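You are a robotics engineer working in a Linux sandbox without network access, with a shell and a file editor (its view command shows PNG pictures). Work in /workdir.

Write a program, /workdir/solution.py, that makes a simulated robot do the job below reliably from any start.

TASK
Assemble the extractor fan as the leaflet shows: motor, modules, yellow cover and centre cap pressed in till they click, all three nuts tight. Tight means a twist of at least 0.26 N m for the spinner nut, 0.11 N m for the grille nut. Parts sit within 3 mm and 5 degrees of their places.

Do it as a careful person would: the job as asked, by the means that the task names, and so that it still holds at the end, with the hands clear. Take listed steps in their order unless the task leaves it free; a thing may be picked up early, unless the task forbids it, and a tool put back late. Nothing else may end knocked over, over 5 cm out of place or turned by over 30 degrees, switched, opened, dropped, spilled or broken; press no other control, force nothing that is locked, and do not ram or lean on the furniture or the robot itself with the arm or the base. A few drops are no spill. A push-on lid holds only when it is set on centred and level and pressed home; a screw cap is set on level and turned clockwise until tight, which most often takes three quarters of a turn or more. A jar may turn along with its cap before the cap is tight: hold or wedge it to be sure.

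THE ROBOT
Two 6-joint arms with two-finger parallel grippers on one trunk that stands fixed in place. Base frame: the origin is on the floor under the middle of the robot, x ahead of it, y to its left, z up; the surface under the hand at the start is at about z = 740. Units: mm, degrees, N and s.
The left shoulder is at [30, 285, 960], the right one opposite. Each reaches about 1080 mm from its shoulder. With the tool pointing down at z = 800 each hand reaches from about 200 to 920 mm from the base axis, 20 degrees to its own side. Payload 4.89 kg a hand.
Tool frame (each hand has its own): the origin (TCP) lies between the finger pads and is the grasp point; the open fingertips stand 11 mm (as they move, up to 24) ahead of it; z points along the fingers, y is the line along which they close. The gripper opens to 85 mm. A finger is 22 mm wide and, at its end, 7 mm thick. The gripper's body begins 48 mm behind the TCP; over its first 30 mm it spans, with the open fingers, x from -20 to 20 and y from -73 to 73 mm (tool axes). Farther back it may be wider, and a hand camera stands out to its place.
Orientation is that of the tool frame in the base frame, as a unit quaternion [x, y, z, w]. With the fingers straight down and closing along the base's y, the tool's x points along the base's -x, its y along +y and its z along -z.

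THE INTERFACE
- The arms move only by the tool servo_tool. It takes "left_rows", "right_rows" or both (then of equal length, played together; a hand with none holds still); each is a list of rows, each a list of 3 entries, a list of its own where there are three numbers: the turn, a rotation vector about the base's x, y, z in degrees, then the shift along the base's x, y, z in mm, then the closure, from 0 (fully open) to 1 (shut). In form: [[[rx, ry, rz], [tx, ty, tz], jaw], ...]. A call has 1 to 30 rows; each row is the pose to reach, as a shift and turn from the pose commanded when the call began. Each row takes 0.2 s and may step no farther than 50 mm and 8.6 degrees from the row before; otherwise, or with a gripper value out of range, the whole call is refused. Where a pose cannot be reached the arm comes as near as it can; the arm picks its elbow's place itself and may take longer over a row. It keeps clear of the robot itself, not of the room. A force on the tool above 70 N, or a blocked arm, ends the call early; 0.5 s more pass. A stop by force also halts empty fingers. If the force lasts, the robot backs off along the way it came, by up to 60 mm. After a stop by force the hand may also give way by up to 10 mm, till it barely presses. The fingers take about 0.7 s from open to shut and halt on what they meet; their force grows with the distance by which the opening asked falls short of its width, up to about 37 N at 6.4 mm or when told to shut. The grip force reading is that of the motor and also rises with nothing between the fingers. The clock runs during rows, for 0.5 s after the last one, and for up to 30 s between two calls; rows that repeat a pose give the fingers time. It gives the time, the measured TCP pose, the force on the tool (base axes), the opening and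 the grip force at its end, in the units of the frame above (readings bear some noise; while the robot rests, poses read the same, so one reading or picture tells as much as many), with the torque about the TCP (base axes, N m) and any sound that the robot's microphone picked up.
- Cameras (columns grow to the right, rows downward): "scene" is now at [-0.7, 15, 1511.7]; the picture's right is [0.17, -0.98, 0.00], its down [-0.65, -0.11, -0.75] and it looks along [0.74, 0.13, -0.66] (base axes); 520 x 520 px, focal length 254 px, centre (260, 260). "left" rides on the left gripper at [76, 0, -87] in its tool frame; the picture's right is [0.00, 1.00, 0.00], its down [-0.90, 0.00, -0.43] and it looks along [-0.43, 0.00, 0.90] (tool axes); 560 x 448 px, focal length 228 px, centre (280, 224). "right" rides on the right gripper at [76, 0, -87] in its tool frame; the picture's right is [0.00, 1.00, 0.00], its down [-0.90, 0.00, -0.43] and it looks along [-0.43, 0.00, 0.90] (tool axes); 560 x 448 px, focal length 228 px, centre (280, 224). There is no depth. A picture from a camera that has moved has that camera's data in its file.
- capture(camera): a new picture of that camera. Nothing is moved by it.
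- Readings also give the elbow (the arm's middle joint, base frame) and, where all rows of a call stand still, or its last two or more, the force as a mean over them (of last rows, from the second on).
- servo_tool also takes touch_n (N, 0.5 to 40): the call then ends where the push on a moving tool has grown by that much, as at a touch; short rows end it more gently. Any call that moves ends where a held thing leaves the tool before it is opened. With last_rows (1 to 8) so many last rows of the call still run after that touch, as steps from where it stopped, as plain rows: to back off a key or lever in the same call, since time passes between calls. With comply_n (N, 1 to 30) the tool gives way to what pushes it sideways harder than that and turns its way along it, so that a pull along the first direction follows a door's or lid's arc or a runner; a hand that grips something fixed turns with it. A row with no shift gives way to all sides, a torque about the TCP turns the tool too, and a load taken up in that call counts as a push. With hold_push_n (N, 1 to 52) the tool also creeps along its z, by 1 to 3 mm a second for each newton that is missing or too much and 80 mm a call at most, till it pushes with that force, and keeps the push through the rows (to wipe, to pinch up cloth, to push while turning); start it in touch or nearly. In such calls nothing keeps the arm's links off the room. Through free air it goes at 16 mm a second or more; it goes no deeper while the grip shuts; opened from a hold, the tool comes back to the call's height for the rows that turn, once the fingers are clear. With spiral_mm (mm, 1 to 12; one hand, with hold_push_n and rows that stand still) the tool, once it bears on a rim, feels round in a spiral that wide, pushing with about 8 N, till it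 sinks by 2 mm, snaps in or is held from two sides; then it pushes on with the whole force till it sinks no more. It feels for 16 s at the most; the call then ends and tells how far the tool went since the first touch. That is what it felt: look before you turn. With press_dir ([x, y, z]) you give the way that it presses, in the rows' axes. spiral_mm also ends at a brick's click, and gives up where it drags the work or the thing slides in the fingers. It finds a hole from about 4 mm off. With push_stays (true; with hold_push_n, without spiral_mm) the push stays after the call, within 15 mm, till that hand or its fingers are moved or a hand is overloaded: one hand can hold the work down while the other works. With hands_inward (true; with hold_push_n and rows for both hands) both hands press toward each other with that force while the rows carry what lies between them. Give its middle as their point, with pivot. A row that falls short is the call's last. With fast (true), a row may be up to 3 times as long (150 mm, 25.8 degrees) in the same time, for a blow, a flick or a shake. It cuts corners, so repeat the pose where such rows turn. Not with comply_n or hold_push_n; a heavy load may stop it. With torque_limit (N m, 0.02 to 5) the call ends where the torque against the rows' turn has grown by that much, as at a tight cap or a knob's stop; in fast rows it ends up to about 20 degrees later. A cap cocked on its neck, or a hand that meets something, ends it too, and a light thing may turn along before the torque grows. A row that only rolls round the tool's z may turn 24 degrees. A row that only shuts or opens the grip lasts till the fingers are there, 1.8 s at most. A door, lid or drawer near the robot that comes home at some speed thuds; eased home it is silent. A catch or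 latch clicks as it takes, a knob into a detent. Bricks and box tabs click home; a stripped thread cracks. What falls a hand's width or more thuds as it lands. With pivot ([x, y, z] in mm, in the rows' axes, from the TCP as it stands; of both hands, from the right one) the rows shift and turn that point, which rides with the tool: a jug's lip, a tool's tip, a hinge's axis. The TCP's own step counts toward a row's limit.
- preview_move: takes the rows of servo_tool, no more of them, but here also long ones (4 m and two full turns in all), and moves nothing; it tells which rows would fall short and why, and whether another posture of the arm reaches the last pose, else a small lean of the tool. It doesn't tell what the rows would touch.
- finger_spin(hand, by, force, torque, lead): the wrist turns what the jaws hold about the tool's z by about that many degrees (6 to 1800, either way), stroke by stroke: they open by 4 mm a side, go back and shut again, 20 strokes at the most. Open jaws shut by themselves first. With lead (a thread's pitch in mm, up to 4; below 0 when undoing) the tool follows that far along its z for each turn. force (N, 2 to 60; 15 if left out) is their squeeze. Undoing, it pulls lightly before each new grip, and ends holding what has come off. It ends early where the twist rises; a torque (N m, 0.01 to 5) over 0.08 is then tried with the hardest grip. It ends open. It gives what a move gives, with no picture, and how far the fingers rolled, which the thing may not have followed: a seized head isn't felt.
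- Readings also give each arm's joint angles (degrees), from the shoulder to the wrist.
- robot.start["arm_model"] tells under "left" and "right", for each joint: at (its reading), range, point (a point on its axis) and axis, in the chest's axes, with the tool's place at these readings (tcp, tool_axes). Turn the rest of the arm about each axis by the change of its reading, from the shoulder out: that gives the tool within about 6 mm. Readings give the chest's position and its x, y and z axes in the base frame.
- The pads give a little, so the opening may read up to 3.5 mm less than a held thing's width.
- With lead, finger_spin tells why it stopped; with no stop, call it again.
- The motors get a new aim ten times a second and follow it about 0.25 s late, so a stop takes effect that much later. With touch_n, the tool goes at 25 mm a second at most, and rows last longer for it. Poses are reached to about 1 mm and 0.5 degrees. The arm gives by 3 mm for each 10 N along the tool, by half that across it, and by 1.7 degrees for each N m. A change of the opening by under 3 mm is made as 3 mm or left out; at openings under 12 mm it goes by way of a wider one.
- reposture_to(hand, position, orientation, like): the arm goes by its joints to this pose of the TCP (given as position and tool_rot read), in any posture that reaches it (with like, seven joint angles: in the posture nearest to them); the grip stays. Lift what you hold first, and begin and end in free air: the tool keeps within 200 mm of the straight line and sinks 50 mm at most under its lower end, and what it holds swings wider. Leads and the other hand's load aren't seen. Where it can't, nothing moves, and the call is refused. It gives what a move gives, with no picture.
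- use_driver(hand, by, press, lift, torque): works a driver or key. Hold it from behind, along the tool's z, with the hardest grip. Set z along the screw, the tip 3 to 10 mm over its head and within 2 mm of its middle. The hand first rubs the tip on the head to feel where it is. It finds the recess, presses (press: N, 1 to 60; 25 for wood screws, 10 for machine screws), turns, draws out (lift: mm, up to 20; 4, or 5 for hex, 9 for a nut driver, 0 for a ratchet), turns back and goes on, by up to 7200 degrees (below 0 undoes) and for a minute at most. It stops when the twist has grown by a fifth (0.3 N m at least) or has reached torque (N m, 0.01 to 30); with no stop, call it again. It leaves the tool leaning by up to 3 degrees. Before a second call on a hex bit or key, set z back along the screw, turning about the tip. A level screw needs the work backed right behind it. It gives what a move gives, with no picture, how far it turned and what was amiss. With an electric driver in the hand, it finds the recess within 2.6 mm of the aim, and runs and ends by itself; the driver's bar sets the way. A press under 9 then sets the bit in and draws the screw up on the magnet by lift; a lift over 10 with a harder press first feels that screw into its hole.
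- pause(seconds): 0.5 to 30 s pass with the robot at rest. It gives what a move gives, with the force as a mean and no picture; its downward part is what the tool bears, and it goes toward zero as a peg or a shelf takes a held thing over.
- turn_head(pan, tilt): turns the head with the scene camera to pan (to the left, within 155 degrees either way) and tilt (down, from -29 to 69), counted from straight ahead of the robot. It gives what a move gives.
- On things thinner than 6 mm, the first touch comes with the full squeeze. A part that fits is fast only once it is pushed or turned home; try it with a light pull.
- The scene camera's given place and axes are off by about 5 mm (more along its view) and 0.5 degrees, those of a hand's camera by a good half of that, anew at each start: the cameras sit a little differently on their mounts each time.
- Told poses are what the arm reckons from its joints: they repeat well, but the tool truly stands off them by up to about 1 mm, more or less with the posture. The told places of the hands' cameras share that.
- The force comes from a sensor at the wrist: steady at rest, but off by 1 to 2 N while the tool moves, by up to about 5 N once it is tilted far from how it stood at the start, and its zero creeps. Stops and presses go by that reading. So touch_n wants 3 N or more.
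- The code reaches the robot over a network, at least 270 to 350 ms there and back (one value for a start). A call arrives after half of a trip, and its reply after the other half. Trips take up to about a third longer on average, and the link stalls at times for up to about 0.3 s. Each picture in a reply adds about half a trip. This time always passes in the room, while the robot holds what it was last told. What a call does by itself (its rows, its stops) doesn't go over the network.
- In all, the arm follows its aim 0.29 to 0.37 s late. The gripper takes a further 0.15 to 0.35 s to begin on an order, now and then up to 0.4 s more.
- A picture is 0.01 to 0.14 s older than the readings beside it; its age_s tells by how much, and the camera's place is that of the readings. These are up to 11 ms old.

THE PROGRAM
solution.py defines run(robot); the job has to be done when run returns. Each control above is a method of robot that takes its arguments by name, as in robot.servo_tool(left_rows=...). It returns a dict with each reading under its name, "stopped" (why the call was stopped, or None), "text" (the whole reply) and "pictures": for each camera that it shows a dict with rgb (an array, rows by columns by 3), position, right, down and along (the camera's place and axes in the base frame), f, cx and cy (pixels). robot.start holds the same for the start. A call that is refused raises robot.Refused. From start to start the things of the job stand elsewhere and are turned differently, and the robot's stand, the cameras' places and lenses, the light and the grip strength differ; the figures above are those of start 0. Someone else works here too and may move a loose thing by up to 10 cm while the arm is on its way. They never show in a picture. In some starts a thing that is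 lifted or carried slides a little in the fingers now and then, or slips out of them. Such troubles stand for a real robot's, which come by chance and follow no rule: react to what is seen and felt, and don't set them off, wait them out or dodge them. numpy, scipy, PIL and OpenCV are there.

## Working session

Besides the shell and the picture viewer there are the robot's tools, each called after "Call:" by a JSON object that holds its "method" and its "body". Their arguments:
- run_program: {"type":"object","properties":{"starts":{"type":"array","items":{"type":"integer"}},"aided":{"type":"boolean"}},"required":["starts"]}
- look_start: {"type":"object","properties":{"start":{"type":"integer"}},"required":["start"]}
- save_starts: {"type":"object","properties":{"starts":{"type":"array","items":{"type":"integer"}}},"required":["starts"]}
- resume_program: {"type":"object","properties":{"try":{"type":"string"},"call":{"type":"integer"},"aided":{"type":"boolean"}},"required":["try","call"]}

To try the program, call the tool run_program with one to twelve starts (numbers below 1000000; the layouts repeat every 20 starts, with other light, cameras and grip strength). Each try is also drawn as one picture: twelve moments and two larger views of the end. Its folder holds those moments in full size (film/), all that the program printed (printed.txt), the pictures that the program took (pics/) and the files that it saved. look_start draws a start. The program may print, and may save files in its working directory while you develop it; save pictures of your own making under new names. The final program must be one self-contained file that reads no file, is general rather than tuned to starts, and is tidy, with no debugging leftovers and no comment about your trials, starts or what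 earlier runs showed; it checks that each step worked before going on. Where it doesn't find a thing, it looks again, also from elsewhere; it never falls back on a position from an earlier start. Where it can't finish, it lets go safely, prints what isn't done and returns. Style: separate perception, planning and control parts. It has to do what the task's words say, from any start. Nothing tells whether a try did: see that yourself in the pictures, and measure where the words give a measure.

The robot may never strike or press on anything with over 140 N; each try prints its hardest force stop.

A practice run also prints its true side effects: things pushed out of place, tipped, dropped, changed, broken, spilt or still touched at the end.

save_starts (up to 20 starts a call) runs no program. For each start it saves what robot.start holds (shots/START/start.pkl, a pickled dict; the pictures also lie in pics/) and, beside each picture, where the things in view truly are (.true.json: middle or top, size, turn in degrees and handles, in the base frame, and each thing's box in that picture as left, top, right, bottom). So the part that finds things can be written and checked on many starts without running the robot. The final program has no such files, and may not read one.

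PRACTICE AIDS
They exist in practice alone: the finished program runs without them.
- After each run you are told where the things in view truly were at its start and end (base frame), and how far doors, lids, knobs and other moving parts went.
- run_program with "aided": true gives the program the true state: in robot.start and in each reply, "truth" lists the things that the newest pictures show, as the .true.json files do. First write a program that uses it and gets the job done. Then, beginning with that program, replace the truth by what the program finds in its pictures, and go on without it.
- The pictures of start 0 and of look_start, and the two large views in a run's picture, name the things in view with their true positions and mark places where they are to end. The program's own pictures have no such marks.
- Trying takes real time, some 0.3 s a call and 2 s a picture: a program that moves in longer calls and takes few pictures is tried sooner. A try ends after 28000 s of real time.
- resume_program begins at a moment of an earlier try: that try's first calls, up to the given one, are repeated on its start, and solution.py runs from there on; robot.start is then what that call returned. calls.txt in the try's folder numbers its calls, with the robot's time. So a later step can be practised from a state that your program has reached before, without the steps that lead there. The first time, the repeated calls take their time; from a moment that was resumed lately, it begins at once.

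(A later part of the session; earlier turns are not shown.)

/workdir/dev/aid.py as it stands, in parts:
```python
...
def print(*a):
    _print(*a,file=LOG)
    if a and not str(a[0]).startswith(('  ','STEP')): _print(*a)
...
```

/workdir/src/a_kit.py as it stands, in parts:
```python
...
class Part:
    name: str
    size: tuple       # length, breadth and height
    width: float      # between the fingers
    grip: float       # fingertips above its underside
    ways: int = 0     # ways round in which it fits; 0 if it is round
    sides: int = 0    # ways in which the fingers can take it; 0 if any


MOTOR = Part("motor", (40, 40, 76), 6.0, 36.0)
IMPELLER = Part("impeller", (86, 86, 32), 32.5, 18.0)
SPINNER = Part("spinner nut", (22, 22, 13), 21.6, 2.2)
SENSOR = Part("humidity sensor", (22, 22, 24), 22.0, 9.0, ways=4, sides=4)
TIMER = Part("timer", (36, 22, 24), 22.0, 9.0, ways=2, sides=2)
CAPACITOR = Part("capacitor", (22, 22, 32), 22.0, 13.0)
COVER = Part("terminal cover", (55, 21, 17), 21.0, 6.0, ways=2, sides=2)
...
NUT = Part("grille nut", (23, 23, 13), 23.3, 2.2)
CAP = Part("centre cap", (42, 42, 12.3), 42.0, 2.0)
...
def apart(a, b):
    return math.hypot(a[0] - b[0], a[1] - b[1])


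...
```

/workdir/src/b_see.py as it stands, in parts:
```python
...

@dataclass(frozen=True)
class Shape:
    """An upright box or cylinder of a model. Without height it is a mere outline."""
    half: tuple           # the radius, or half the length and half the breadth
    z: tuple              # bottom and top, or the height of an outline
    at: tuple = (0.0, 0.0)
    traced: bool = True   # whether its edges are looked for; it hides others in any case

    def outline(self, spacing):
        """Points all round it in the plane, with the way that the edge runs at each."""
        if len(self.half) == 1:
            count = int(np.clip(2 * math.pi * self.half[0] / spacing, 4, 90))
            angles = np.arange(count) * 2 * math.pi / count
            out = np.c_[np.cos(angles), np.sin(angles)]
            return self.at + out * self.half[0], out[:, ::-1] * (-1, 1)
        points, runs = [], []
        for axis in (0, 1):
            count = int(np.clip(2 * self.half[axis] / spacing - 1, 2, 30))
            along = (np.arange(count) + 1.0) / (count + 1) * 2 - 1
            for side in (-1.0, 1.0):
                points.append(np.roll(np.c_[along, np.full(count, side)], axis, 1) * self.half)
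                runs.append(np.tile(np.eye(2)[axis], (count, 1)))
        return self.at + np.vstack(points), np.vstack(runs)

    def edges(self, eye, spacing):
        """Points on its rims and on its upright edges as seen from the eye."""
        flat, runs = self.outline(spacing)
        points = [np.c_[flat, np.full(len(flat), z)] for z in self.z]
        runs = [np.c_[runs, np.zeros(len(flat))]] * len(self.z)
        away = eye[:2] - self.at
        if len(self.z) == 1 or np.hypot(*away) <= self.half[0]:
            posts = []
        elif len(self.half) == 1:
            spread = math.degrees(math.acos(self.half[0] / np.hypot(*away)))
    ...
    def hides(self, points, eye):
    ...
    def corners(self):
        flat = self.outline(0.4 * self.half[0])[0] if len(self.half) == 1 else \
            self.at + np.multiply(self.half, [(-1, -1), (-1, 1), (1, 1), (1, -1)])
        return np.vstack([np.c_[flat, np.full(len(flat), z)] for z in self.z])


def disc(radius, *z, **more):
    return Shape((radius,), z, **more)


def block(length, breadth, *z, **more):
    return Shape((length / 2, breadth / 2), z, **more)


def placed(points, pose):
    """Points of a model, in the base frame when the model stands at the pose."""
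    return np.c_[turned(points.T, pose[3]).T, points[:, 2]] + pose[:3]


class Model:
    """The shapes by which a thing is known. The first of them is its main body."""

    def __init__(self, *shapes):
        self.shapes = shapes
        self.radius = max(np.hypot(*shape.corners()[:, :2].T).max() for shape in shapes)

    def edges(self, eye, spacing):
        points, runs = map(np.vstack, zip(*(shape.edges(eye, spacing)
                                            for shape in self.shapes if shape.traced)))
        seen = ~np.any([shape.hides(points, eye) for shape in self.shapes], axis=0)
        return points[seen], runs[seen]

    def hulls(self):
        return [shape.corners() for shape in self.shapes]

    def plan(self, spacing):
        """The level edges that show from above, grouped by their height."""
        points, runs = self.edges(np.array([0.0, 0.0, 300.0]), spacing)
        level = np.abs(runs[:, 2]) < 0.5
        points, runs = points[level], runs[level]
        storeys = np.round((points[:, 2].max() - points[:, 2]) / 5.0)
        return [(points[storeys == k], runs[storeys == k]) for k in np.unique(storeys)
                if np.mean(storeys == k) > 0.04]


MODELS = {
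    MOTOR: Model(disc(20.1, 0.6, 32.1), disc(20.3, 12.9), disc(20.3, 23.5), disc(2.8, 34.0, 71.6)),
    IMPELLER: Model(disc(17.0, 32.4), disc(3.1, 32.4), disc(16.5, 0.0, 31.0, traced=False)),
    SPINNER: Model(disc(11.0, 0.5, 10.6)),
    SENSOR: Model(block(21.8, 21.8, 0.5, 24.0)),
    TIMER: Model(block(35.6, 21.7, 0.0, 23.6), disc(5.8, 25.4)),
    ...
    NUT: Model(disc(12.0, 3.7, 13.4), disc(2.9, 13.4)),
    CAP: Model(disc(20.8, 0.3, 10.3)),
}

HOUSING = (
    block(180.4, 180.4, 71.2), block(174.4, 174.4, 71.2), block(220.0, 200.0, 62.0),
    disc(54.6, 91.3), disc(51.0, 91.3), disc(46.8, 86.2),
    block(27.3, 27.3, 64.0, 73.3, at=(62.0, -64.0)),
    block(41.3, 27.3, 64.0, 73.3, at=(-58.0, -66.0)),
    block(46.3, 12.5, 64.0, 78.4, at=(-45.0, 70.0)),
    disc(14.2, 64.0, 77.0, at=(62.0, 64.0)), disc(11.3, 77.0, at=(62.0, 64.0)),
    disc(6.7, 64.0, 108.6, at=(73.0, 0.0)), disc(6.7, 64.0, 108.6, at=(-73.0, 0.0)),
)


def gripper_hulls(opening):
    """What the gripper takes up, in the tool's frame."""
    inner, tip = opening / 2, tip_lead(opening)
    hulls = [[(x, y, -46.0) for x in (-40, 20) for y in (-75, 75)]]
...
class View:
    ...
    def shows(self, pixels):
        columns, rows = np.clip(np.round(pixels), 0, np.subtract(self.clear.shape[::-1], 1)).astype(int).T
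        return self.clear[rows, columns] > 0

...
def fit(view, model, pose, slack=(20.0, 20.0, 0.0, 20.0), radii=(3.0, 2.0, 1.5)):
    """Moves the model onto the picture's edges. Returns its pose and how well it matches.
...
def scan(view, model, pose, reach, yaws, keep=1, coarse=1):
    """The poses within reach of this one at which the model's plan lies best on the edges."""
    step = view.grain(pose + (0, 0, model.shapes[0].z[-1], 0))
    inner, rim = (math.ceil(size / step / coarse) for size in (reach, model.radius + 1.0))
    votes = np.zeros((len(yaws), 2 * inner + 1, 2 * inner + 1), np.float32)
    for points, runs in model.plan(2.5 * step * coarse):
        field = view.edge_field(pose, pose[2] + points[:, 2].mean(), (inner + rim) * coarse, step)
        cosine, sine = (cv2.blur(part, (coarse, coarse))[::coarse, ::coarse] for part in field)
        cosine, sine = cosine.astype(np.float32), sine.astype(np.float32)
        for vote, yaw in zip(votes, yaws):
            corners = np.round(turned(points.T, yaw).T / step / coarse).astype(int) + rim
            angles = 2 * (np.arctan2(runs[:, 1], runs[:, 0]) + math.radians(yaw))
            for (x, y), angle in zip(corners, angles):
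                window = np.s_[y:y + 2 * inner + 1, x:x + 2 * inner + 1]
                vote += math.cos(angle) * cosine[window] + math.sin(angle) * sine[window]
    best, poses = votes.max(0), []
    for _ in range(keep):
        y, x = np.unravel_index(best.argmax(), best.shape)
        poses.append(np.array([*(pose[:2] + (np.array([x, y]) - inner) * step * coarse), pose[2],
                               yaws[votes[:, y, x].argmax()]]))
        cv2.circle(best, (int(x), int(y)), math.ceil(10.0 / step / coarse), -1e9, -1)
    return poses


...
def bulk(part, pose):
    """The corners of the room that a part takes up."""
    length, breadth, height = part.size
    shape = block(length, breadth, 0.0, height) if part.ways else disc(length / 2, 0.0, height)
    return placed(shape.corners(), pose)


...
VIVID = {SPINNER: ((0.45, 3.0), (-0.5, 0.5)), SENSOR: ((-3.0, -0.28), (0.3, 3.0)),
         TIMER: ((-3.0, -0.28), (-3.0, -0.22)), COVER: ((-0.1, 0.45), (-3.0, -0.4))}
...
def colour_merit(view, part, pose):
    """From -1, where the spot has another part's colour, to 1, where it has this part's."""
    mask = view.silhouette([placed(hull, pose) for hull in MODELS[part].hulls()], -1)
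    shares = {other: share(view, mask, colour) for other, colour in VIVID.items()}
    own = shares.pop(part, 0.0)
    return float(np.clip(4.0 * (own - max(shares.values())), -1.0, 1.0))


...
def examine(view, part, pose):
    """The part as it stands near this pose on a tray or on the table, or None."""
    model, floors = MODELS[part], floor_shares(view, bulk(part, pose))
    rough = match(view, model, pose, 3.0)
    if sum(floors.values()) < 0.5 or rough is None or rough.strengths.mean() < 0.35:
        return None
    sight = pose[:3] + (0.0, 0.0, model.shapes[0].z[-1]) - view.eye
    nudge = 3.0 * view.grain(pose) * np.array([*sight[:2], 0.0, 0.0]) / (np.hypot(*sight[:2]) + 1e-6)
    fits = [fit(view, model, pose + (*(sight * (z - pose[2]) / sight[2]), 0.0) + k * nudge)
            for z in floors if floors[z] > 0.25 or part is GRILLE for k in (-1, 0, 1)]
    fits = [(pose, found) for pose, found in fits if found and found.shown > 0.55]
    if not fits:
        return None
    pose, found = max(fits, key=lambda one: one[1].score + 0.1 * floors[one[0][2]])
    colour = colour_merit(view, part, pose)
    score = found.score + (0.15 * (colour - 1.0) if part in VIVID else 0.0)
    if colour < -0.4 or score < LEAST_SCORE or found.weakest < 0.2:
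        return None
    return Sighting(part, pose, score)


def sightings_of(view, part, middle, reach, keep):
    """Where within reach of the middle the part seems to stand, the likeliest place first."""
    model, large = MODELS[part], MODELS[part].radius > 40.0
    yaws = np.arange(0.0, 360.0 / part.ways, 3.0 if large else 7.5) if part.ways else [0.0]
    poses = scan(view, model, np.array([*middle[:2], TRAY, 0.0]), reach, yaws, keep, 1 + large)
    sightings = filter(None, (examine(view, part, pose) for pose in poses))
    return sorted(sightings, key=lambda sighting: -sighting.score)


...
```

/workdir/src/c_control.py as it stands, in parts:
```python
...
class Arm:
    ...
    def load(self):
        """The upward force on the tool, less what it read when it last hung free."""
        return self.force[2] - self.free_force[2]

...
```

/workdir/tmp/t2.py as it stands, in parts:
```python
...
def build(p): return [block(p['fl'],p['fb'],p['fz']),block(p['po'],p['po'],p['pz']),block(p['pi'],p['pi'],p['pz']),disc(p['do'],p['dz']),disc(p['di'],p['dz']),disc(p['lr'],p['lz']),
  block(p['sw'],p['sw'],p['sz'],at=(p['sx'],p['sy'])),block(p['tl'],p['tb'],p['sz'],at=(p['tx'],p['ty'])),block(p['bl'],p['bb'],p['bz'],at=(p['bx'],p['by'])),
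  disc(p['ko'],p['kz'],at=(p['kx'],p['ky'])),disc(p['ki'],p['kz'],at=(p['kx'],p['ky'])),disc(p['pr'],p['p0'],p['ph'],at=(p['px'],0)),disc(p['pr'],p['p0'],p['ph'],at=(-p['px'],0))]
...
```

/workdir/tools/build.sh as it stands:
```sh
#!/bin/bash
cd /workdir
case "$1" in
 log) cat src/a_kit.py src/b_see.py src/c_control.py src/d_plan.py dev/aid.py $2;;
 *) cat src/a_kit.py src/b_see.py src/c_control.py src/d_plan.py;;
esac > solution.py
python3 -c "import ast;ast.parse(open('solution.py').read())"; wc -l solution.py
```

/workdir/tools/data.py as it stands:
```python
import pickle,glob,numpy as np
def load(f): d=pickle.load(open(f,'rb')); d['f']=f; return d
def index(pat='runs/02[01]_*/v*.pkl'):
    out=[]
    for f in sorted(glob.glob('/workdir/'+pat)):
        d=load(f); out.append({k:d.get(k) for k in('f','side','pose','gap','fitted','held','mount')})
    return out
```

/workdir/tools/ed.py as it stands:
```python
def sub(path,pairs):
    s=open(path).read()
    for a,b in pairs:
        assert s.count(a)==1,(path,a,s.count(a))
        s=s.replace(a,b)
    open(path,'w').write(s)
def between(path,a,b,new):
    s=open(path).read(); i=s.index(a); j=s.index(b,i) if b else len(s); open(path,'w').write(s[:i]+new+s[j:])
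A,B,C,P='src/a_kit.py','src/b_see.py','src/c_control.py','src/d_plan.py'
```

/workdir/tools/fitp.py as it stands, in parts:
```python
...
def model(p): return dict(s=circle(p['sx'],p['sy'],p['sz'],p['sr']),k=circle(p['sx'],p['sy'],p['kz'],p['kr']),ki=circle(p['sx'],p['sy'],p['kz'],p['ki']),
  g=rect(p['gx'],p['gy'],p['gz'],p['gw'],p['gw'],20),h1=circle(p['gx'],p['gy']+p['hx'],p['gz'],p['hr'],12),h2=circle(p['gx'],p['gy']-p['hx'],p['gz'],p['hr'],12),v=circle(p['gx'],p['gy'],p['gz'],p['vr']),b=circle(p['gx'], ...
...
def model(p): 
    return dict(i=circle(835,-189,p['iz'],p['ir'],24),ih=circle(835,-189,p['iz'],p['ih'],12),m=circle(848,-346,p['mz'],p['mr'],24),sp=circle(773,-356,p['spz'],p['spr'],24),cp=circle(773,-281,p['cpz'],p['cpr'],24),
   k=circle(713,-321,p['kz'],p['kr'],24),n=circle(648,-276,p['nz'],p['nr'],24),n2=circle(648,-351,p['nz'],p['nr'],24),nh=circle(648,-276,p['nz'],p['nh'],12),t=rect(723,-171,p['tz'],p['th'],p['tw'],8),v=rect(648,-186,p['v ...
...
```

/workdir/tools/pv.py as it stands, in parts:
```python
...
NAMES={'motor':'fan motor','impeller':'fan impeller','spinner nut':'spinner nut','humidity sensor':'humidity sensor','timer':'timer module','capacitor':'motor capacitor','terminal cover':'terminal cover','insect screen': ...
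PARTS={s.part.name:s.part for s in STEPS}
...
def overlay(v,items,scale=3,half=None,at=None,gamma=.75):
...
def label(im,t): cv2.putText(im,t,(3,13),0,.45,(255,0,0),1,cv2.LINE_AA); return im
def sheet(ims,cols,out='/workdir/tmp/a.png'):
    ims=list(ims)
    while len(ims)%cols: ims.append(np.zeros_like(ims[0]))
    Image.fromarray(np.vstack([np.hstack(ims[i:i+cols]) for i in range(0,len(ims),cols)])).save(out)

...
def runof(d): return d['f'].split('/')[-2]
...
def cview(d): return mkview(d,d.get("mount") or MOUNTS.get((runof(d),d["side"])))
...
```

View /workdir/tmp/a.png

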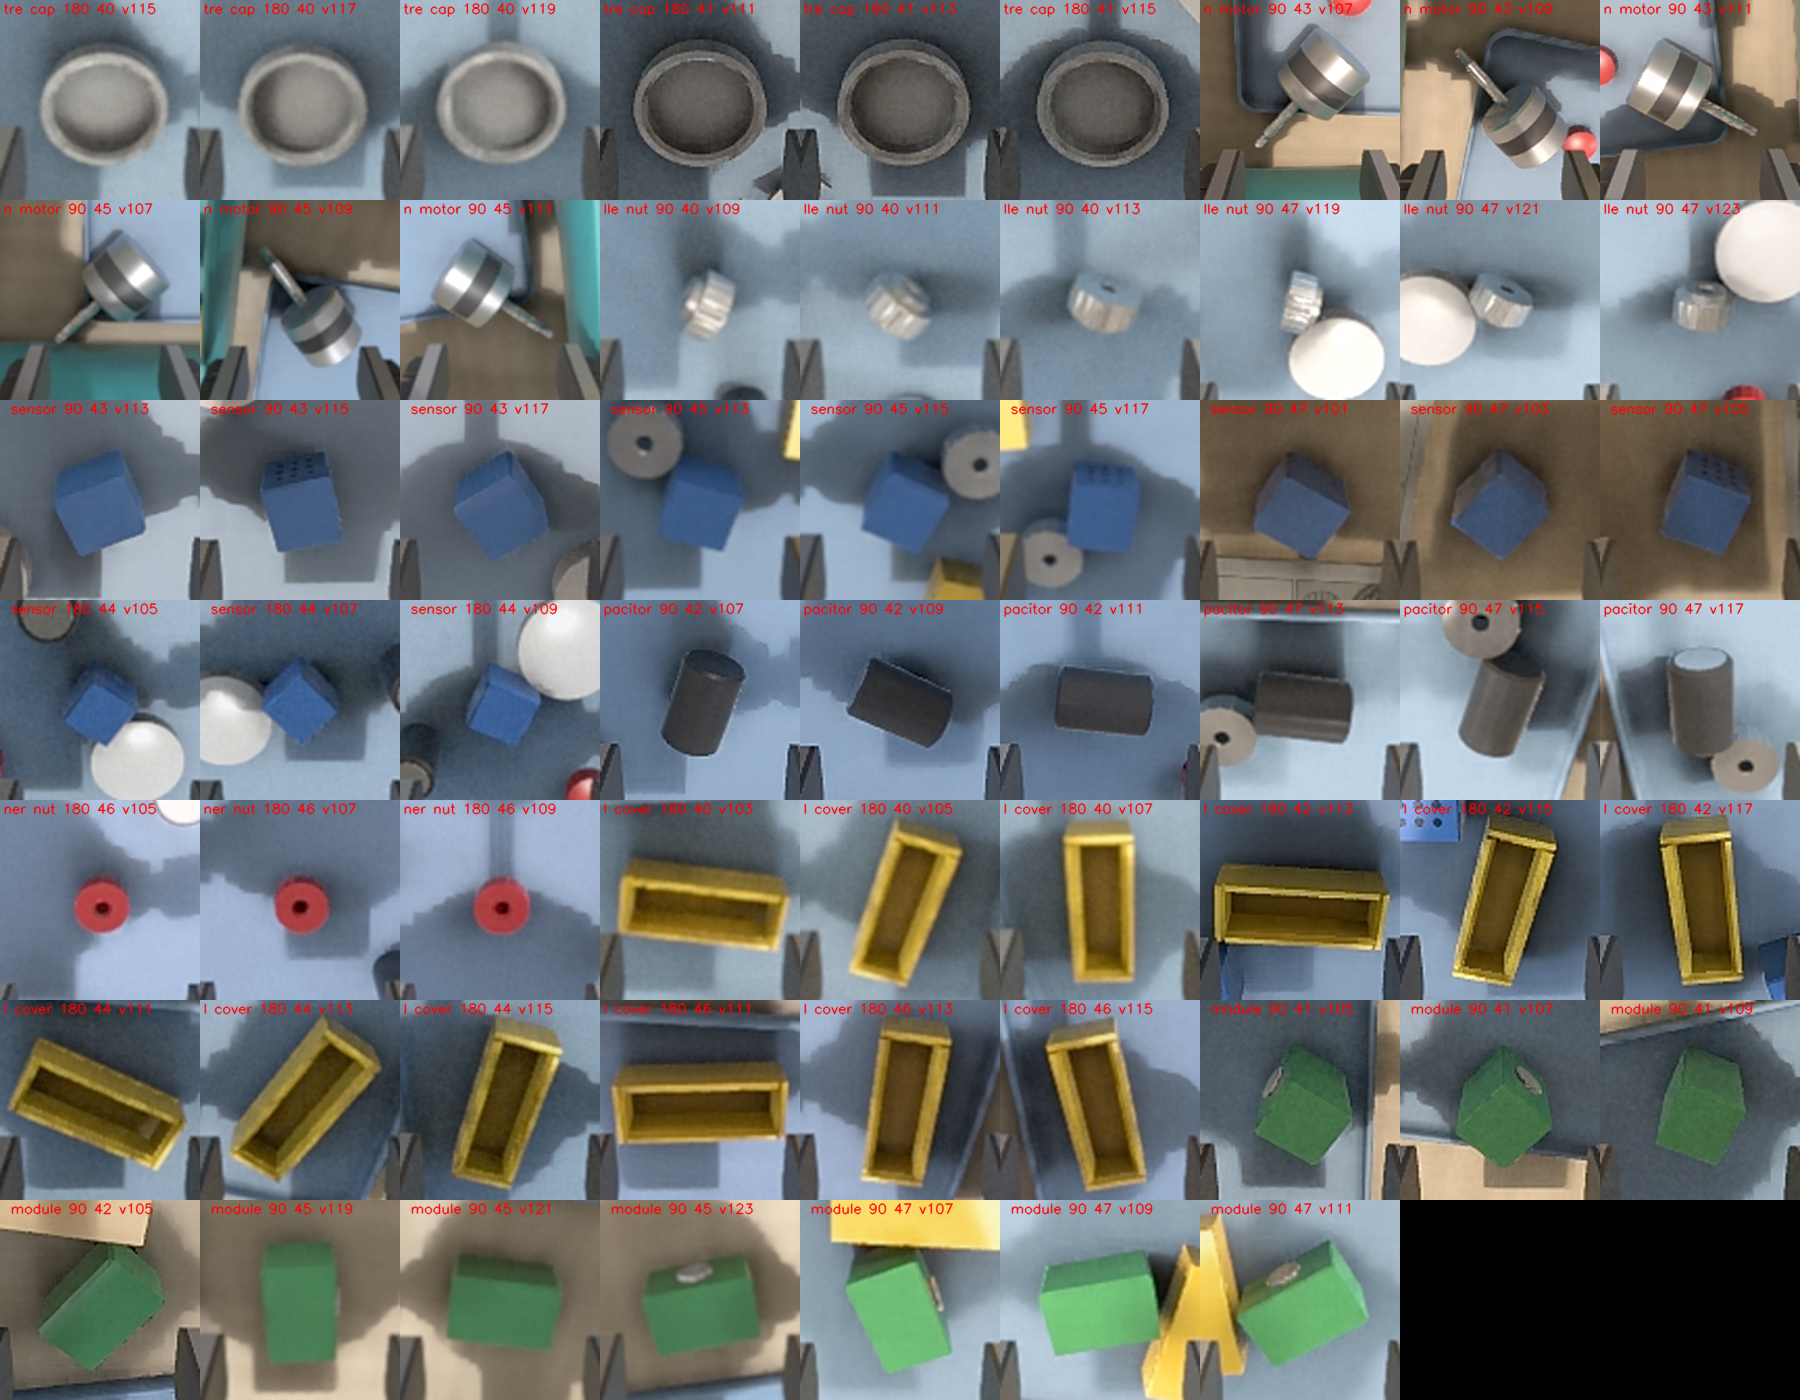

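```bash
cd /workdir
cp -r src tmp/src_v1
cat > tmp/e.py <<'EOF'
from ed import *
sub(A,[('''    sides: int = 0    # ways in which the fingers can take it; 0 if any
''','''    sides: int = 0    # ways in which the fingers can take it; 0 if any

    @property
    def upright(self):
        return self
'''),
('''

@dataclass(frozen=True)
class Step:''','''

@dataclass(frozen=True)
class Fallen(Part):
    """A part that has fallen over, placed so that tipping it towards its x sets it up."""
    part: Part = None
    angles: tuple = ()    # how it is turned from upright: about z, then about y

    @property
    def upright(self):
        return self.part


def fallen(part, angles, ways):
    turn = Rotation.from_euler("zy", angles, degrees=True)
    size = tuple(np.abs(turn.apply(part.size)).round(1))
    return Fallen(part.name, size, size[1], max(size[2] / 2 - 6.0, 2.2), ways, max(ways, 2 * bool(ways)),
                  part, angles)


ON_SIDE, ON_HEAD, ON_LONG_SIDE, ON_BACK = (0, -90), (0, 180), (90, -90), (90, 180)
FALLEN = (fallen(MOTOR, ON_SIDE, 1), fallen(SENSOR, ON_SIDE, 4), fallen(TIMER, ON_SIDE, 4),
          *(fallen(part, ON_SIDE, 2) for part in (SPINNER, CAPACITOR, NUT, CAP)),
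          *(fallen(part, ON_HEAD, 0) for part in (SPINNER, CAPACITOR, NUT, CAP)),
          *(fallen(part, way, 2) for part in (TIMER, COVER) for way in (ON_LONG_SIDE, ON_BACK)))


def lies_of(part):
    return [lie for lie in FALLEN if lie.upright is part]


@dataclass(frozen=True)
class Step:''')])
between(B,'class Model:','    def plan(self','''class Model:
    """The shapes by which a thing is known. The first of them is its main body."""

    def __init__(self, *shapes, turn=np.eye(3), shift=(0.0, 0.0, 0.0)):
        self.shapes, self.turn, self.shift = shapes, turn, shift
        self.radius = np.hypot(*np.vstack(self.hulls())[:, :2].T).max()
        self.top = self.hulls()[0][:, 2].max()

    def fallen(self, lie):
        """The model of the part as it lies, with its main body over the origin."""
        turn = Rotation.from_euler("zy", lie.angles, degrees=True).as_matrix()
        middle = np.array([np.mean(self.shapes[0].z), 0.0, lie.upright.size[2] / 2])
        return Model(*self.shapes, turn=turn, shift=(0.0, 0.0, lie.size[2] / 2) - turn[:, 2] * middle)

    def laid(self, points):
        return points @ self.turn.T + self.shift

    def edges(self, eye, spacing):
        eye = (eye - self.shift) @ self.turn
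        points, runs = map(np.vstack, zip(*(shape.edges(eye, spacing)
                                            for shape in self.shapes if shape.traced)))
        seen = ~np.any([shape.hides(points, eye) for shape in self.shapes], axis=0)
        return self.laid(points[seen]), runs[seen] @ self.turn.T

    def hulls(self):
        return [self.laid(shape.corners()) for shape in self.shapes]

''')
sub(B,[("pose + (0, 0, model.shapes[0].z[-1], 0)","pose + (0, 0, model.top, 0)"),
("(0.0, 0.0, model.shapes[0].z[-1])","(0.0, 0.0, model.top)"),
('''    CAP: Model(disc(20.8, 0.3, 10.3)),
}
''','''    CAP: Model(disc(20.8, 0.3, 10.3)),
}
MODELS.update({lie: MODELS[lie.upright].fallen(lie) for lie in FALLEN})

# What only a part's top shows, and what only its underside shows. Both are put where the top is.
TOP_MARKS = {
    SENSOR: [disc(1.2, 24.0, at=(x, y)) for x in (-5.0, 0.0, 5.0) for y in (-5.0, 0.0, 5.0)],
    TIMER: [disc(5.8, 25.4)],
    CAPACITOR: [disc(8.6, 32.4)],
}
UNDERSIDE_MARKS = {
    SPINNER: [disc(2.9, 13.0)],
    COVER: [block(48.0, 14.0, 17.1)],
    NUT: [disc(7.0, 13.4)],
    CAP: [disc(17.5, 12.3)],
}
'''),
('''    length, breadth, height = part.size
    shape = block(length, breadth, 0.0, height) if part.ways else disc(length / 2, 0.0, height)
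    return placed(shape.corners(), pose)
''','''    length, breadth, height = part.upright.size
    shape = block(length, breadth, 0.0, height) if part.upright.ways else disc(length / 2, 0.0, height)
    return placed(MODELS[part].laid(shape.corners()), pose)
'''),
("own = shares.pop(part, 0.0)","own = shares.pop(part.upright, 0.0)"),
("(0.15 * (colour - 1.0) if part in VIVID else 0.0)","(0.15 * (colour - 1.0) if part.upright in VIVID else 0.0)"),
("    yaws = np.arange(0.0, 360.0 / part.ways, 3.0 if large else 7.5) if part.ways else [0.0]\n",
 "    yaws = np.arange(-180.0, 360.0 / part.ways - 180.0, 3.0 if large else 7.5) if part.ways else [0.0]\n"),
])
EOF
./py tmp/e.py; cat > tmp/t22.py <<'EOF'
from pv import *
# tumbled close-ups: score of each form
ims=[]
for i in index('runs/024_*/v*.pkl'):
    if abs(i['gap']-45)>1.5: continue
    d=load(i['f']); v=cview(d); t=min((t for t in d['truth'] if 'centre' in t and 'tilt' in t and 'tray' not in t['name']),key=lambda t:apart(t['centre'],v.hand))
    if t['tilt']<5: continue
    part=PARTS[{b:a for a,b in NAMES.items()}[t['name']]]; out=[]; t0=time.time()
    for form in [part]+lies_of(part):
        S=[s for s in sightings_of(v,form,v.hand,60.,4) if apart(s.pose,t['centre'])<25]
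        out.append((getattr(form,'angles','up'),S[0] if S else None))
    best=max([s for _,s in out[1:] if s],key=lambda s:s.score,default=None)
    ims.append((t['name'],t['tilt'],runof(i),label(overlay(v,[(MODELS[best.part],best.pose)] if best else [],2,50,t['centre']),f"{runof(i)[-2:]} {i['f'][-8:-4]}"),
      f"{runof(i)[-2:]} {i['f'][-8:-4]} {t['name'][-7:]} {t['tilt']} "+' '.join(f"{a}:{s.score:.2f}" if s else f"{a}:-" for a,s in out)+f" dt {time.time()-t0:.1f}"))
ims.sort(key=lambda a:a[:3])
for a in ims: print(a[4])
sheet([a[3] for a in ims],9)
EOF
./py tmp/t22.py
```

```text
40 v115 tre cap 180 up:0.56 (0, -90):- (0, 180):0.62 dt 0.9
40 v117 tre cap 180 up:0.49 (0, -90):- (0, 180):0.56 dt 0.8
40 v119 tre cap 180 up:0.44 (0, -90):- (0, 180):0.56 dt 0.6
41 v111 tre cap 180 up:0.62 (0, -90):- (0, 180):0.70 dt 0.6
41 v113 tre cap 180 up:0.58 (0, -90):- (0, 180):0.75 dt 0.7
41 v115 tre cap 180 up:0.58 (0, -90):- (0, 180):0.73 dt 0.7
43 v107 n motor 90 up:- (0, -90):0.62 dt 1.1
43 v109 n motor 90 up:- (0, -90):0.70 dt 1.2
43 v111 n motor 90 up:- (0, -90):0.63 dt 1.4
45 v107 n motor 90 up:- (0, -90):0.60 dt 1.0
45 v109 n motor 90 up:- (0, -90):0.64 dt 1.3
45 v111 n motor 90 up:- (0, -90):0.57 dt 1.0
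40 v109 lle nut 90 up:- (0, -90):- (0, 180):- dt 0.7
40 v111 lle nut 90 up:- (0, -90):- (0, 180):- dt 0.9
40 v113 lle nut 90 up:- (0, -90):- (0, 180):- dt 0.7
47 v119 lle nut 90 up:- (0, -90):0.51 (0, 180):- dt 0.5
47 v121 lle nut 90 up:- (0, -90):0.65 (0, 180):- dt 0.5
47 v123 lle nut 90 up:- (0, -90):0.42 (0, 180):- dt 0.5
43 v113  sensor 90 up:0.51 (0, -90):- dt 0.4
43 v115  sensor 90 up:0.58 (0, -90):0.46 dt 0.4
43 v117  sensor 90 up:0.61 (0, -90):0.44 dt 0.7
45 v113  sensor 90 up:0.51 (0, -90):0.58 dt 0.7
45 v115  sensor 90 up:0.52 (0, -90):0.58 dt 0.6
45 v117  sensor 90 up:0.63 (0, -90):0.63 dt 0.5
47 v101  sensor 90 up:- (0, -90):0.55 dt 0.4
47 v103  sensor 90 up:0.65 (0, -90):0.68 dt 0.5
47 v105  sensor 90 up:0.71 (0, -90):0.74 dt 0.6
44 v105  sensor 180 up:0.53 (0, -90):- dt 0.6
44 v107  sensor 180 up:0.66 (0, -90):0.52 dt 0.6
44 v109  sensor 180 up:0.64 (0, -90):0.59 dt 0.5
42 v107 pacitor 90 up:- (0, -90):0.69 (0, 180):- dt 0.8
42 v109 pacitor 90 up:- (0, -90):0.62 (0, 180):- dt 0.8
42 v111 pacitor 90 up:- (0, -90):0.57 (0, 180):- dt 0.7
47 v113 pacitor 90 up:- (0, -90):0.57 (0, 180):- dt 1.0
47 v115 pacitor 90 up:- (0, -90):0.60 (0, 180):- dt 0.8
47 v117 pacitor 90 up:- (0, -90):0.67 (0, 180):- dt 0.7
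46 v105 ner nut 180 up:0.68 (0, -90):- (0, 180):0.69 dt 0.9
46 v107 ner nut 180 up:0.78 (0, -90):- (0, 180):0.81 dt 0.8
46 v109 ner nut 180 up:0.71 (0, -90):0.44 (0, 180):0.74 dt 0.8
40 v103 l cover 180 up:0.85 (90, -90):0.78 (90, 180):0.84 dt 1.5
40 v105 l cover 180 up:0.63 (90, -90):- (90, 180):0.61 dt 1.6
40 v107 l cover 180 up:0.79 (90, -90):0.63 (90, 180):0.76 dt 1.5
42 v113 l cover 180 up:0.93 (90, -90):0.82 (90, 180):0.92 dt 1.1
42 v115 l cover 180 up:0.82 (90, -90):0.48 (90, 180):0.81 dt 1.4
42 v117 l cover 180 up:0.95 (90, -90):0.58 (90, 180):0.93 dt 1.4
44 v111 l cover 180 up:0.84 (90, -90):0.73 (90, 180):0.82 dt 1.8
44 v113 l cover 180 up:0.61 (90, -90):0.42 (90, 180):0.61 dt 1.5
44 v115 l cover 180 up:0.82 (90, -90):0.45 (90, 180):0.81 dt 1.5
46 v111 l cover 180 up:0.83 (90, -90):0.84 (90, 180):0.83 dt 1.9
46 v113 l cover 180 up:0.86 (90, -90):0.55 (90, 180):0.85 dt 1.8
46 v115 l cover 180 up:0.77 (90, -90):0.57 (90, 180):0.74 dt 1.6
41 v105  module 90 up:- (0, -90):0.66 (90, -90):- (90, 180):- dt 1.6
41 v107  module 90 up:- (0, -90):0.65 (90, -90):- (90, 180):- dt 1.5
41 v109  module 90 up:- (0, -90):0.66 (90, -90):0.44 (90, 180):- dt 1.9
42 v105  module 90 up:0.47 (0, -90):- (90, -90):0.54 (90, 180):0.56 dt 2.0
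45 v119  module 90 up:- (0, -90):- (90, -90):0.64 (90, 180):0.50 dt 1.5
45 v121  module 90 up:0.49 (0, -90):- (90, -90):0.63 (90, 180):0.60 dt 1.8
45 v123  module 90 up:0.49 (0, -90):- (90, -90):0.63 (90, 180):0.59 dt 1.9
47 v107  module 90 up:0.42 (0, -90):- (90, -90):0.65 (90, 180):0.50 dt 1.4
47 v109  module 90 up:0.54 (0, -90):- (90, -90):0.69 (90, 180):0.66 dt 1.5
47 v111  module 90 up:0.55 (0, -90):- (90, -90):0.75 (90, 180):0.65 dt 2.1
```

View /workdir/tmp/a.png

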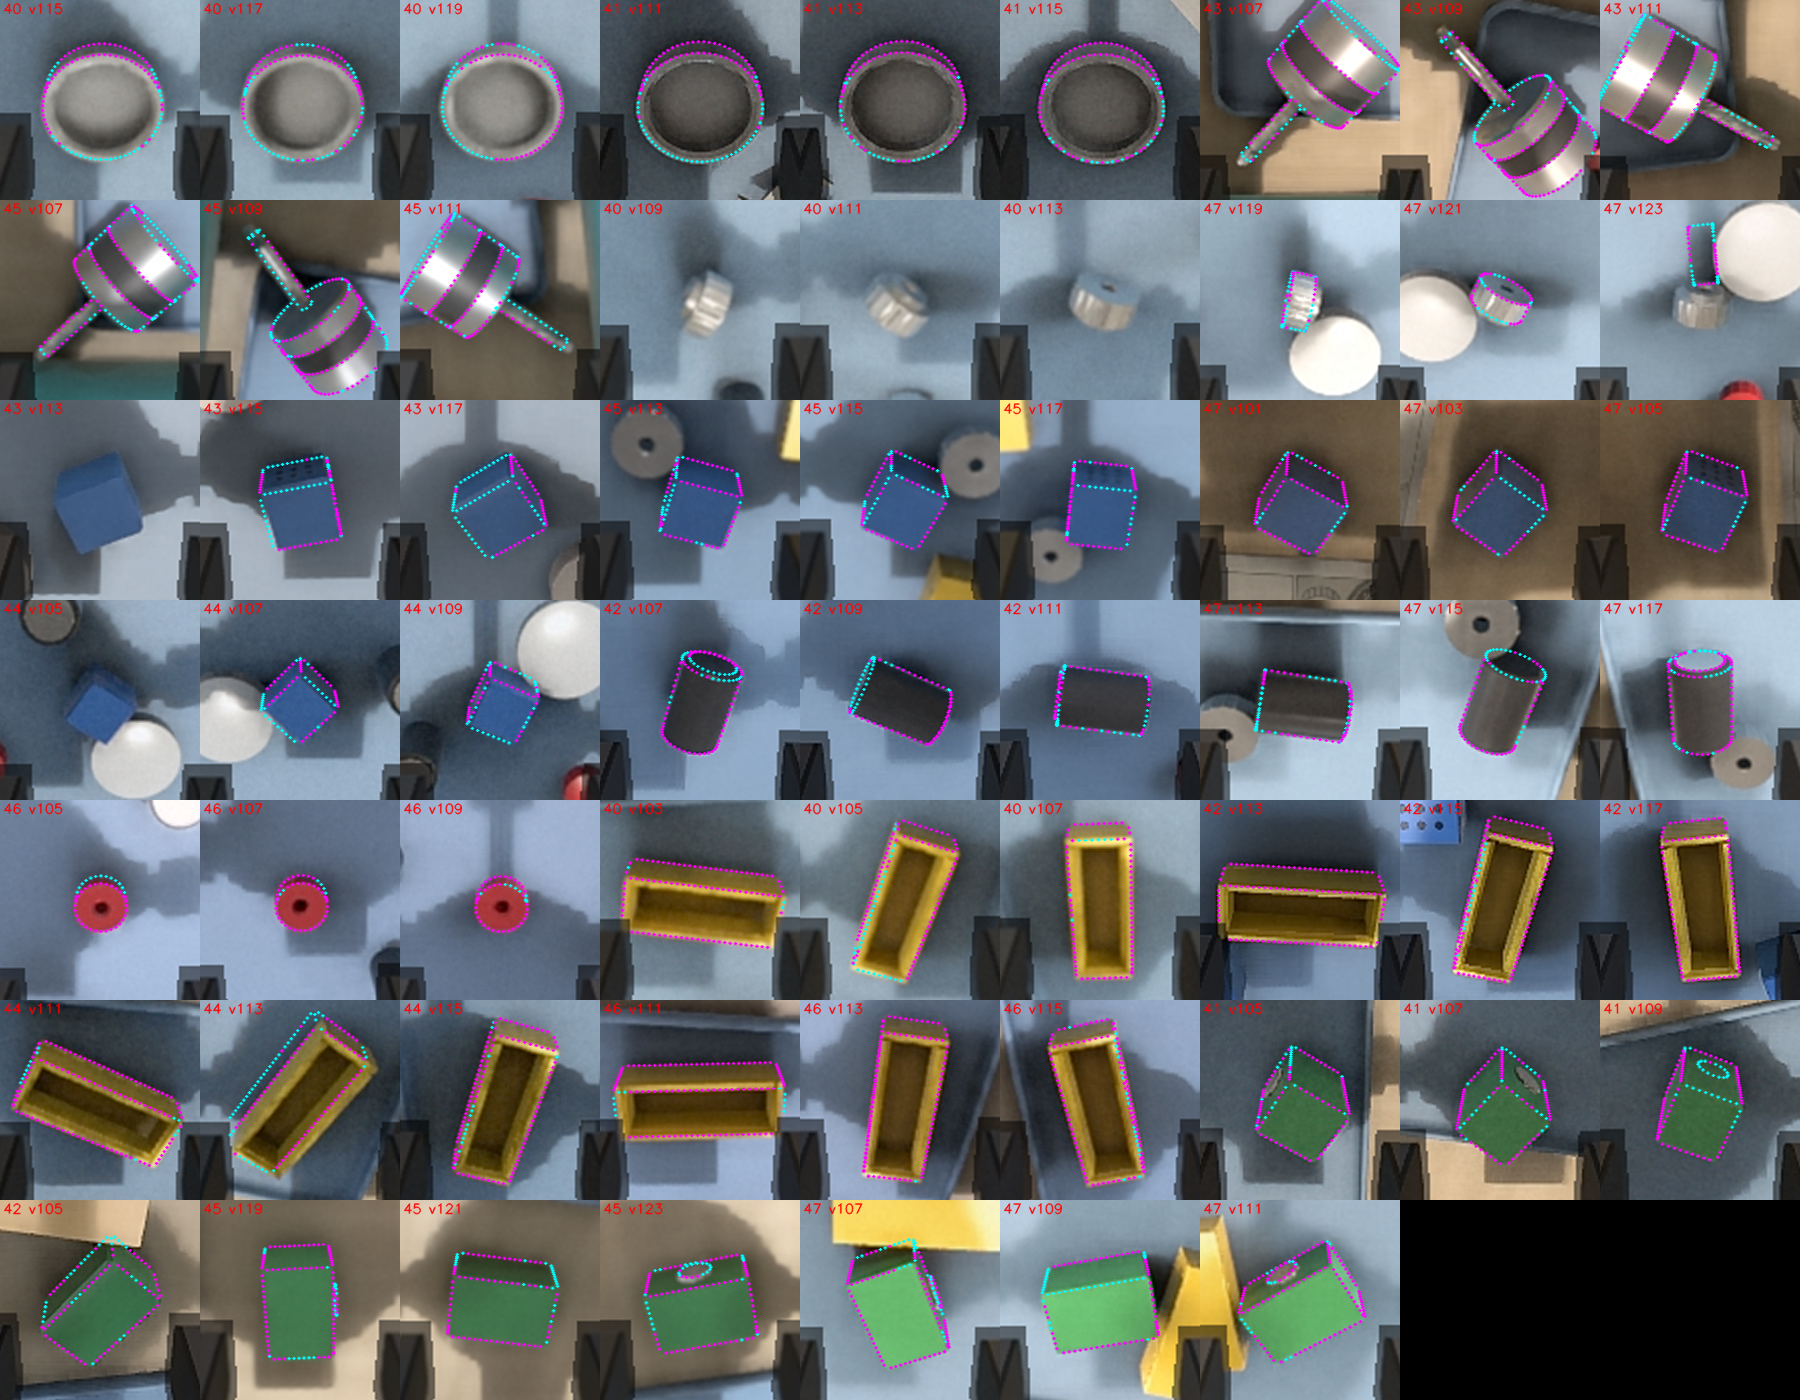

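```bash
cd /workdir && cat > tmp/t23.py <<'EOF'
from pv import *
from scipy.optimize import minimize
D={}
for i in index('runs/024_*/v*.pkl'):
    if abs(i['gap']-45)>1.5: continue
    d=load(i['f']); v=cview(d); t=min((t for t in d['truth'] if 'centre' in t and 'tilt' in t and 'tray' not in t['name']),key=lambda t:apart(t['centre'],v.hand))
    if t['tilt']>5: D.setdefault((t['name'],t['tilt']),[]).append((v,t))
def tune(key,lie,make,p0,yaws):
    V=D[key]; p=np.array(p0,float)
    def poses(p):
        m=make(*p).fallen(lie)
        return [max((fit(v,m,np.array([*t['centre'][:2],744.,y+t['yaw']])) for y in yaws),key=lambda r:r[1].score if r[1] else 0)[0] for v,t in V]
    for it in range(3):
        P=poses(p)
        def sc(p):
            m=make(*p).fallen(lie); return np.mean([fit(v,m,q,radii=(1.5,))[1].score for (v,t),q in zip(V,P)])
        for k in range(len(p)):
            c=[p+np.eye(len(p))[k]*dv for dv in np.arange(-1.2,1.3,.3)/(1+it)]; s=[sc(x) for x in c]; p=c[int(np.argmax(s))]
        print(key,p,round(max(s),2))
    m=make(*p).fallen(lie)
    return [overlay(v,[(m,q)],3,45,t['centre']) for (v,t),q in zip(V,poses(p))][::max(1,len(V)//6)]
L=lambda part,a:[l for l in lies_of(part) if l.angles==a][0]
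ims=tune(('terminal cover',180),L(COVER,ON_BACK),lambda a,b,z:Model(block(54.8,20.9,0.3,17.1),block(a,b,z)),(48,14,0.2),(0,))
ims+=tune(('centre cap',180),L(CAP,ON_HEAD),lambda r,z0,z1,a:Model(disc(r,z0,z1),disc(a,z0)),(20.8,0,10.3,17.8),(0,))
ims+=tune(('spinner nut',180),L(SPINNER,ON_HEAD),lambda r,z0,z1,a:Model(disc(r,z0,z1),disc(a,z0)),(11,0,10.6,2.9),(0,))
ims+=tune(('grille nut',90),L(NUT,ON_SIDE),lambda r,z0,z1,a,z,b:Model(disc(r,z0,z1),disc(2.9,z1),disc(a,z,z0),disc(b,z)),(12,3.7,13.4,8,0,2.9),np.arange(0,360,10))
sheet(ims,6)
EOF
./py tmp/t23.py
```

```text
('terminal cover', 180) [49.2 14.9  0.2] 0.07
('terminal cover', 180) [49.8  14.9   0.65] 0.07
('terminal cover', 180) [49.4  14.5   0.55] 0.08
('centre cap', 180) [21.1  0.3  9.4 16.6] 0.72
('centre cap', 180) [21.25  0.45  9.4  16.6 ] 0.73
('centre cap', 180) [21.25  0.35  9.5  16.6 ] 0.74
('spinner nut', 180) [11.   0.9  9.4  2.6] 0.76
('spinner nut', 180) [11.15  1.05  9.4   2.75] 0.78
('spinner nut', 180) [11.25  1.05  9.    2.75] 0.78
('grille nut', 90) [12.3  3.1 13.1  7.7  0.   2. ] 0.54
('grille nut', 90) [12.15  2.95 13.4   7.7   0.    1.55] 0.54
('grille nut', 90) [12.15  3.05 13.2   7.7   0.    1.55] 0.54
```

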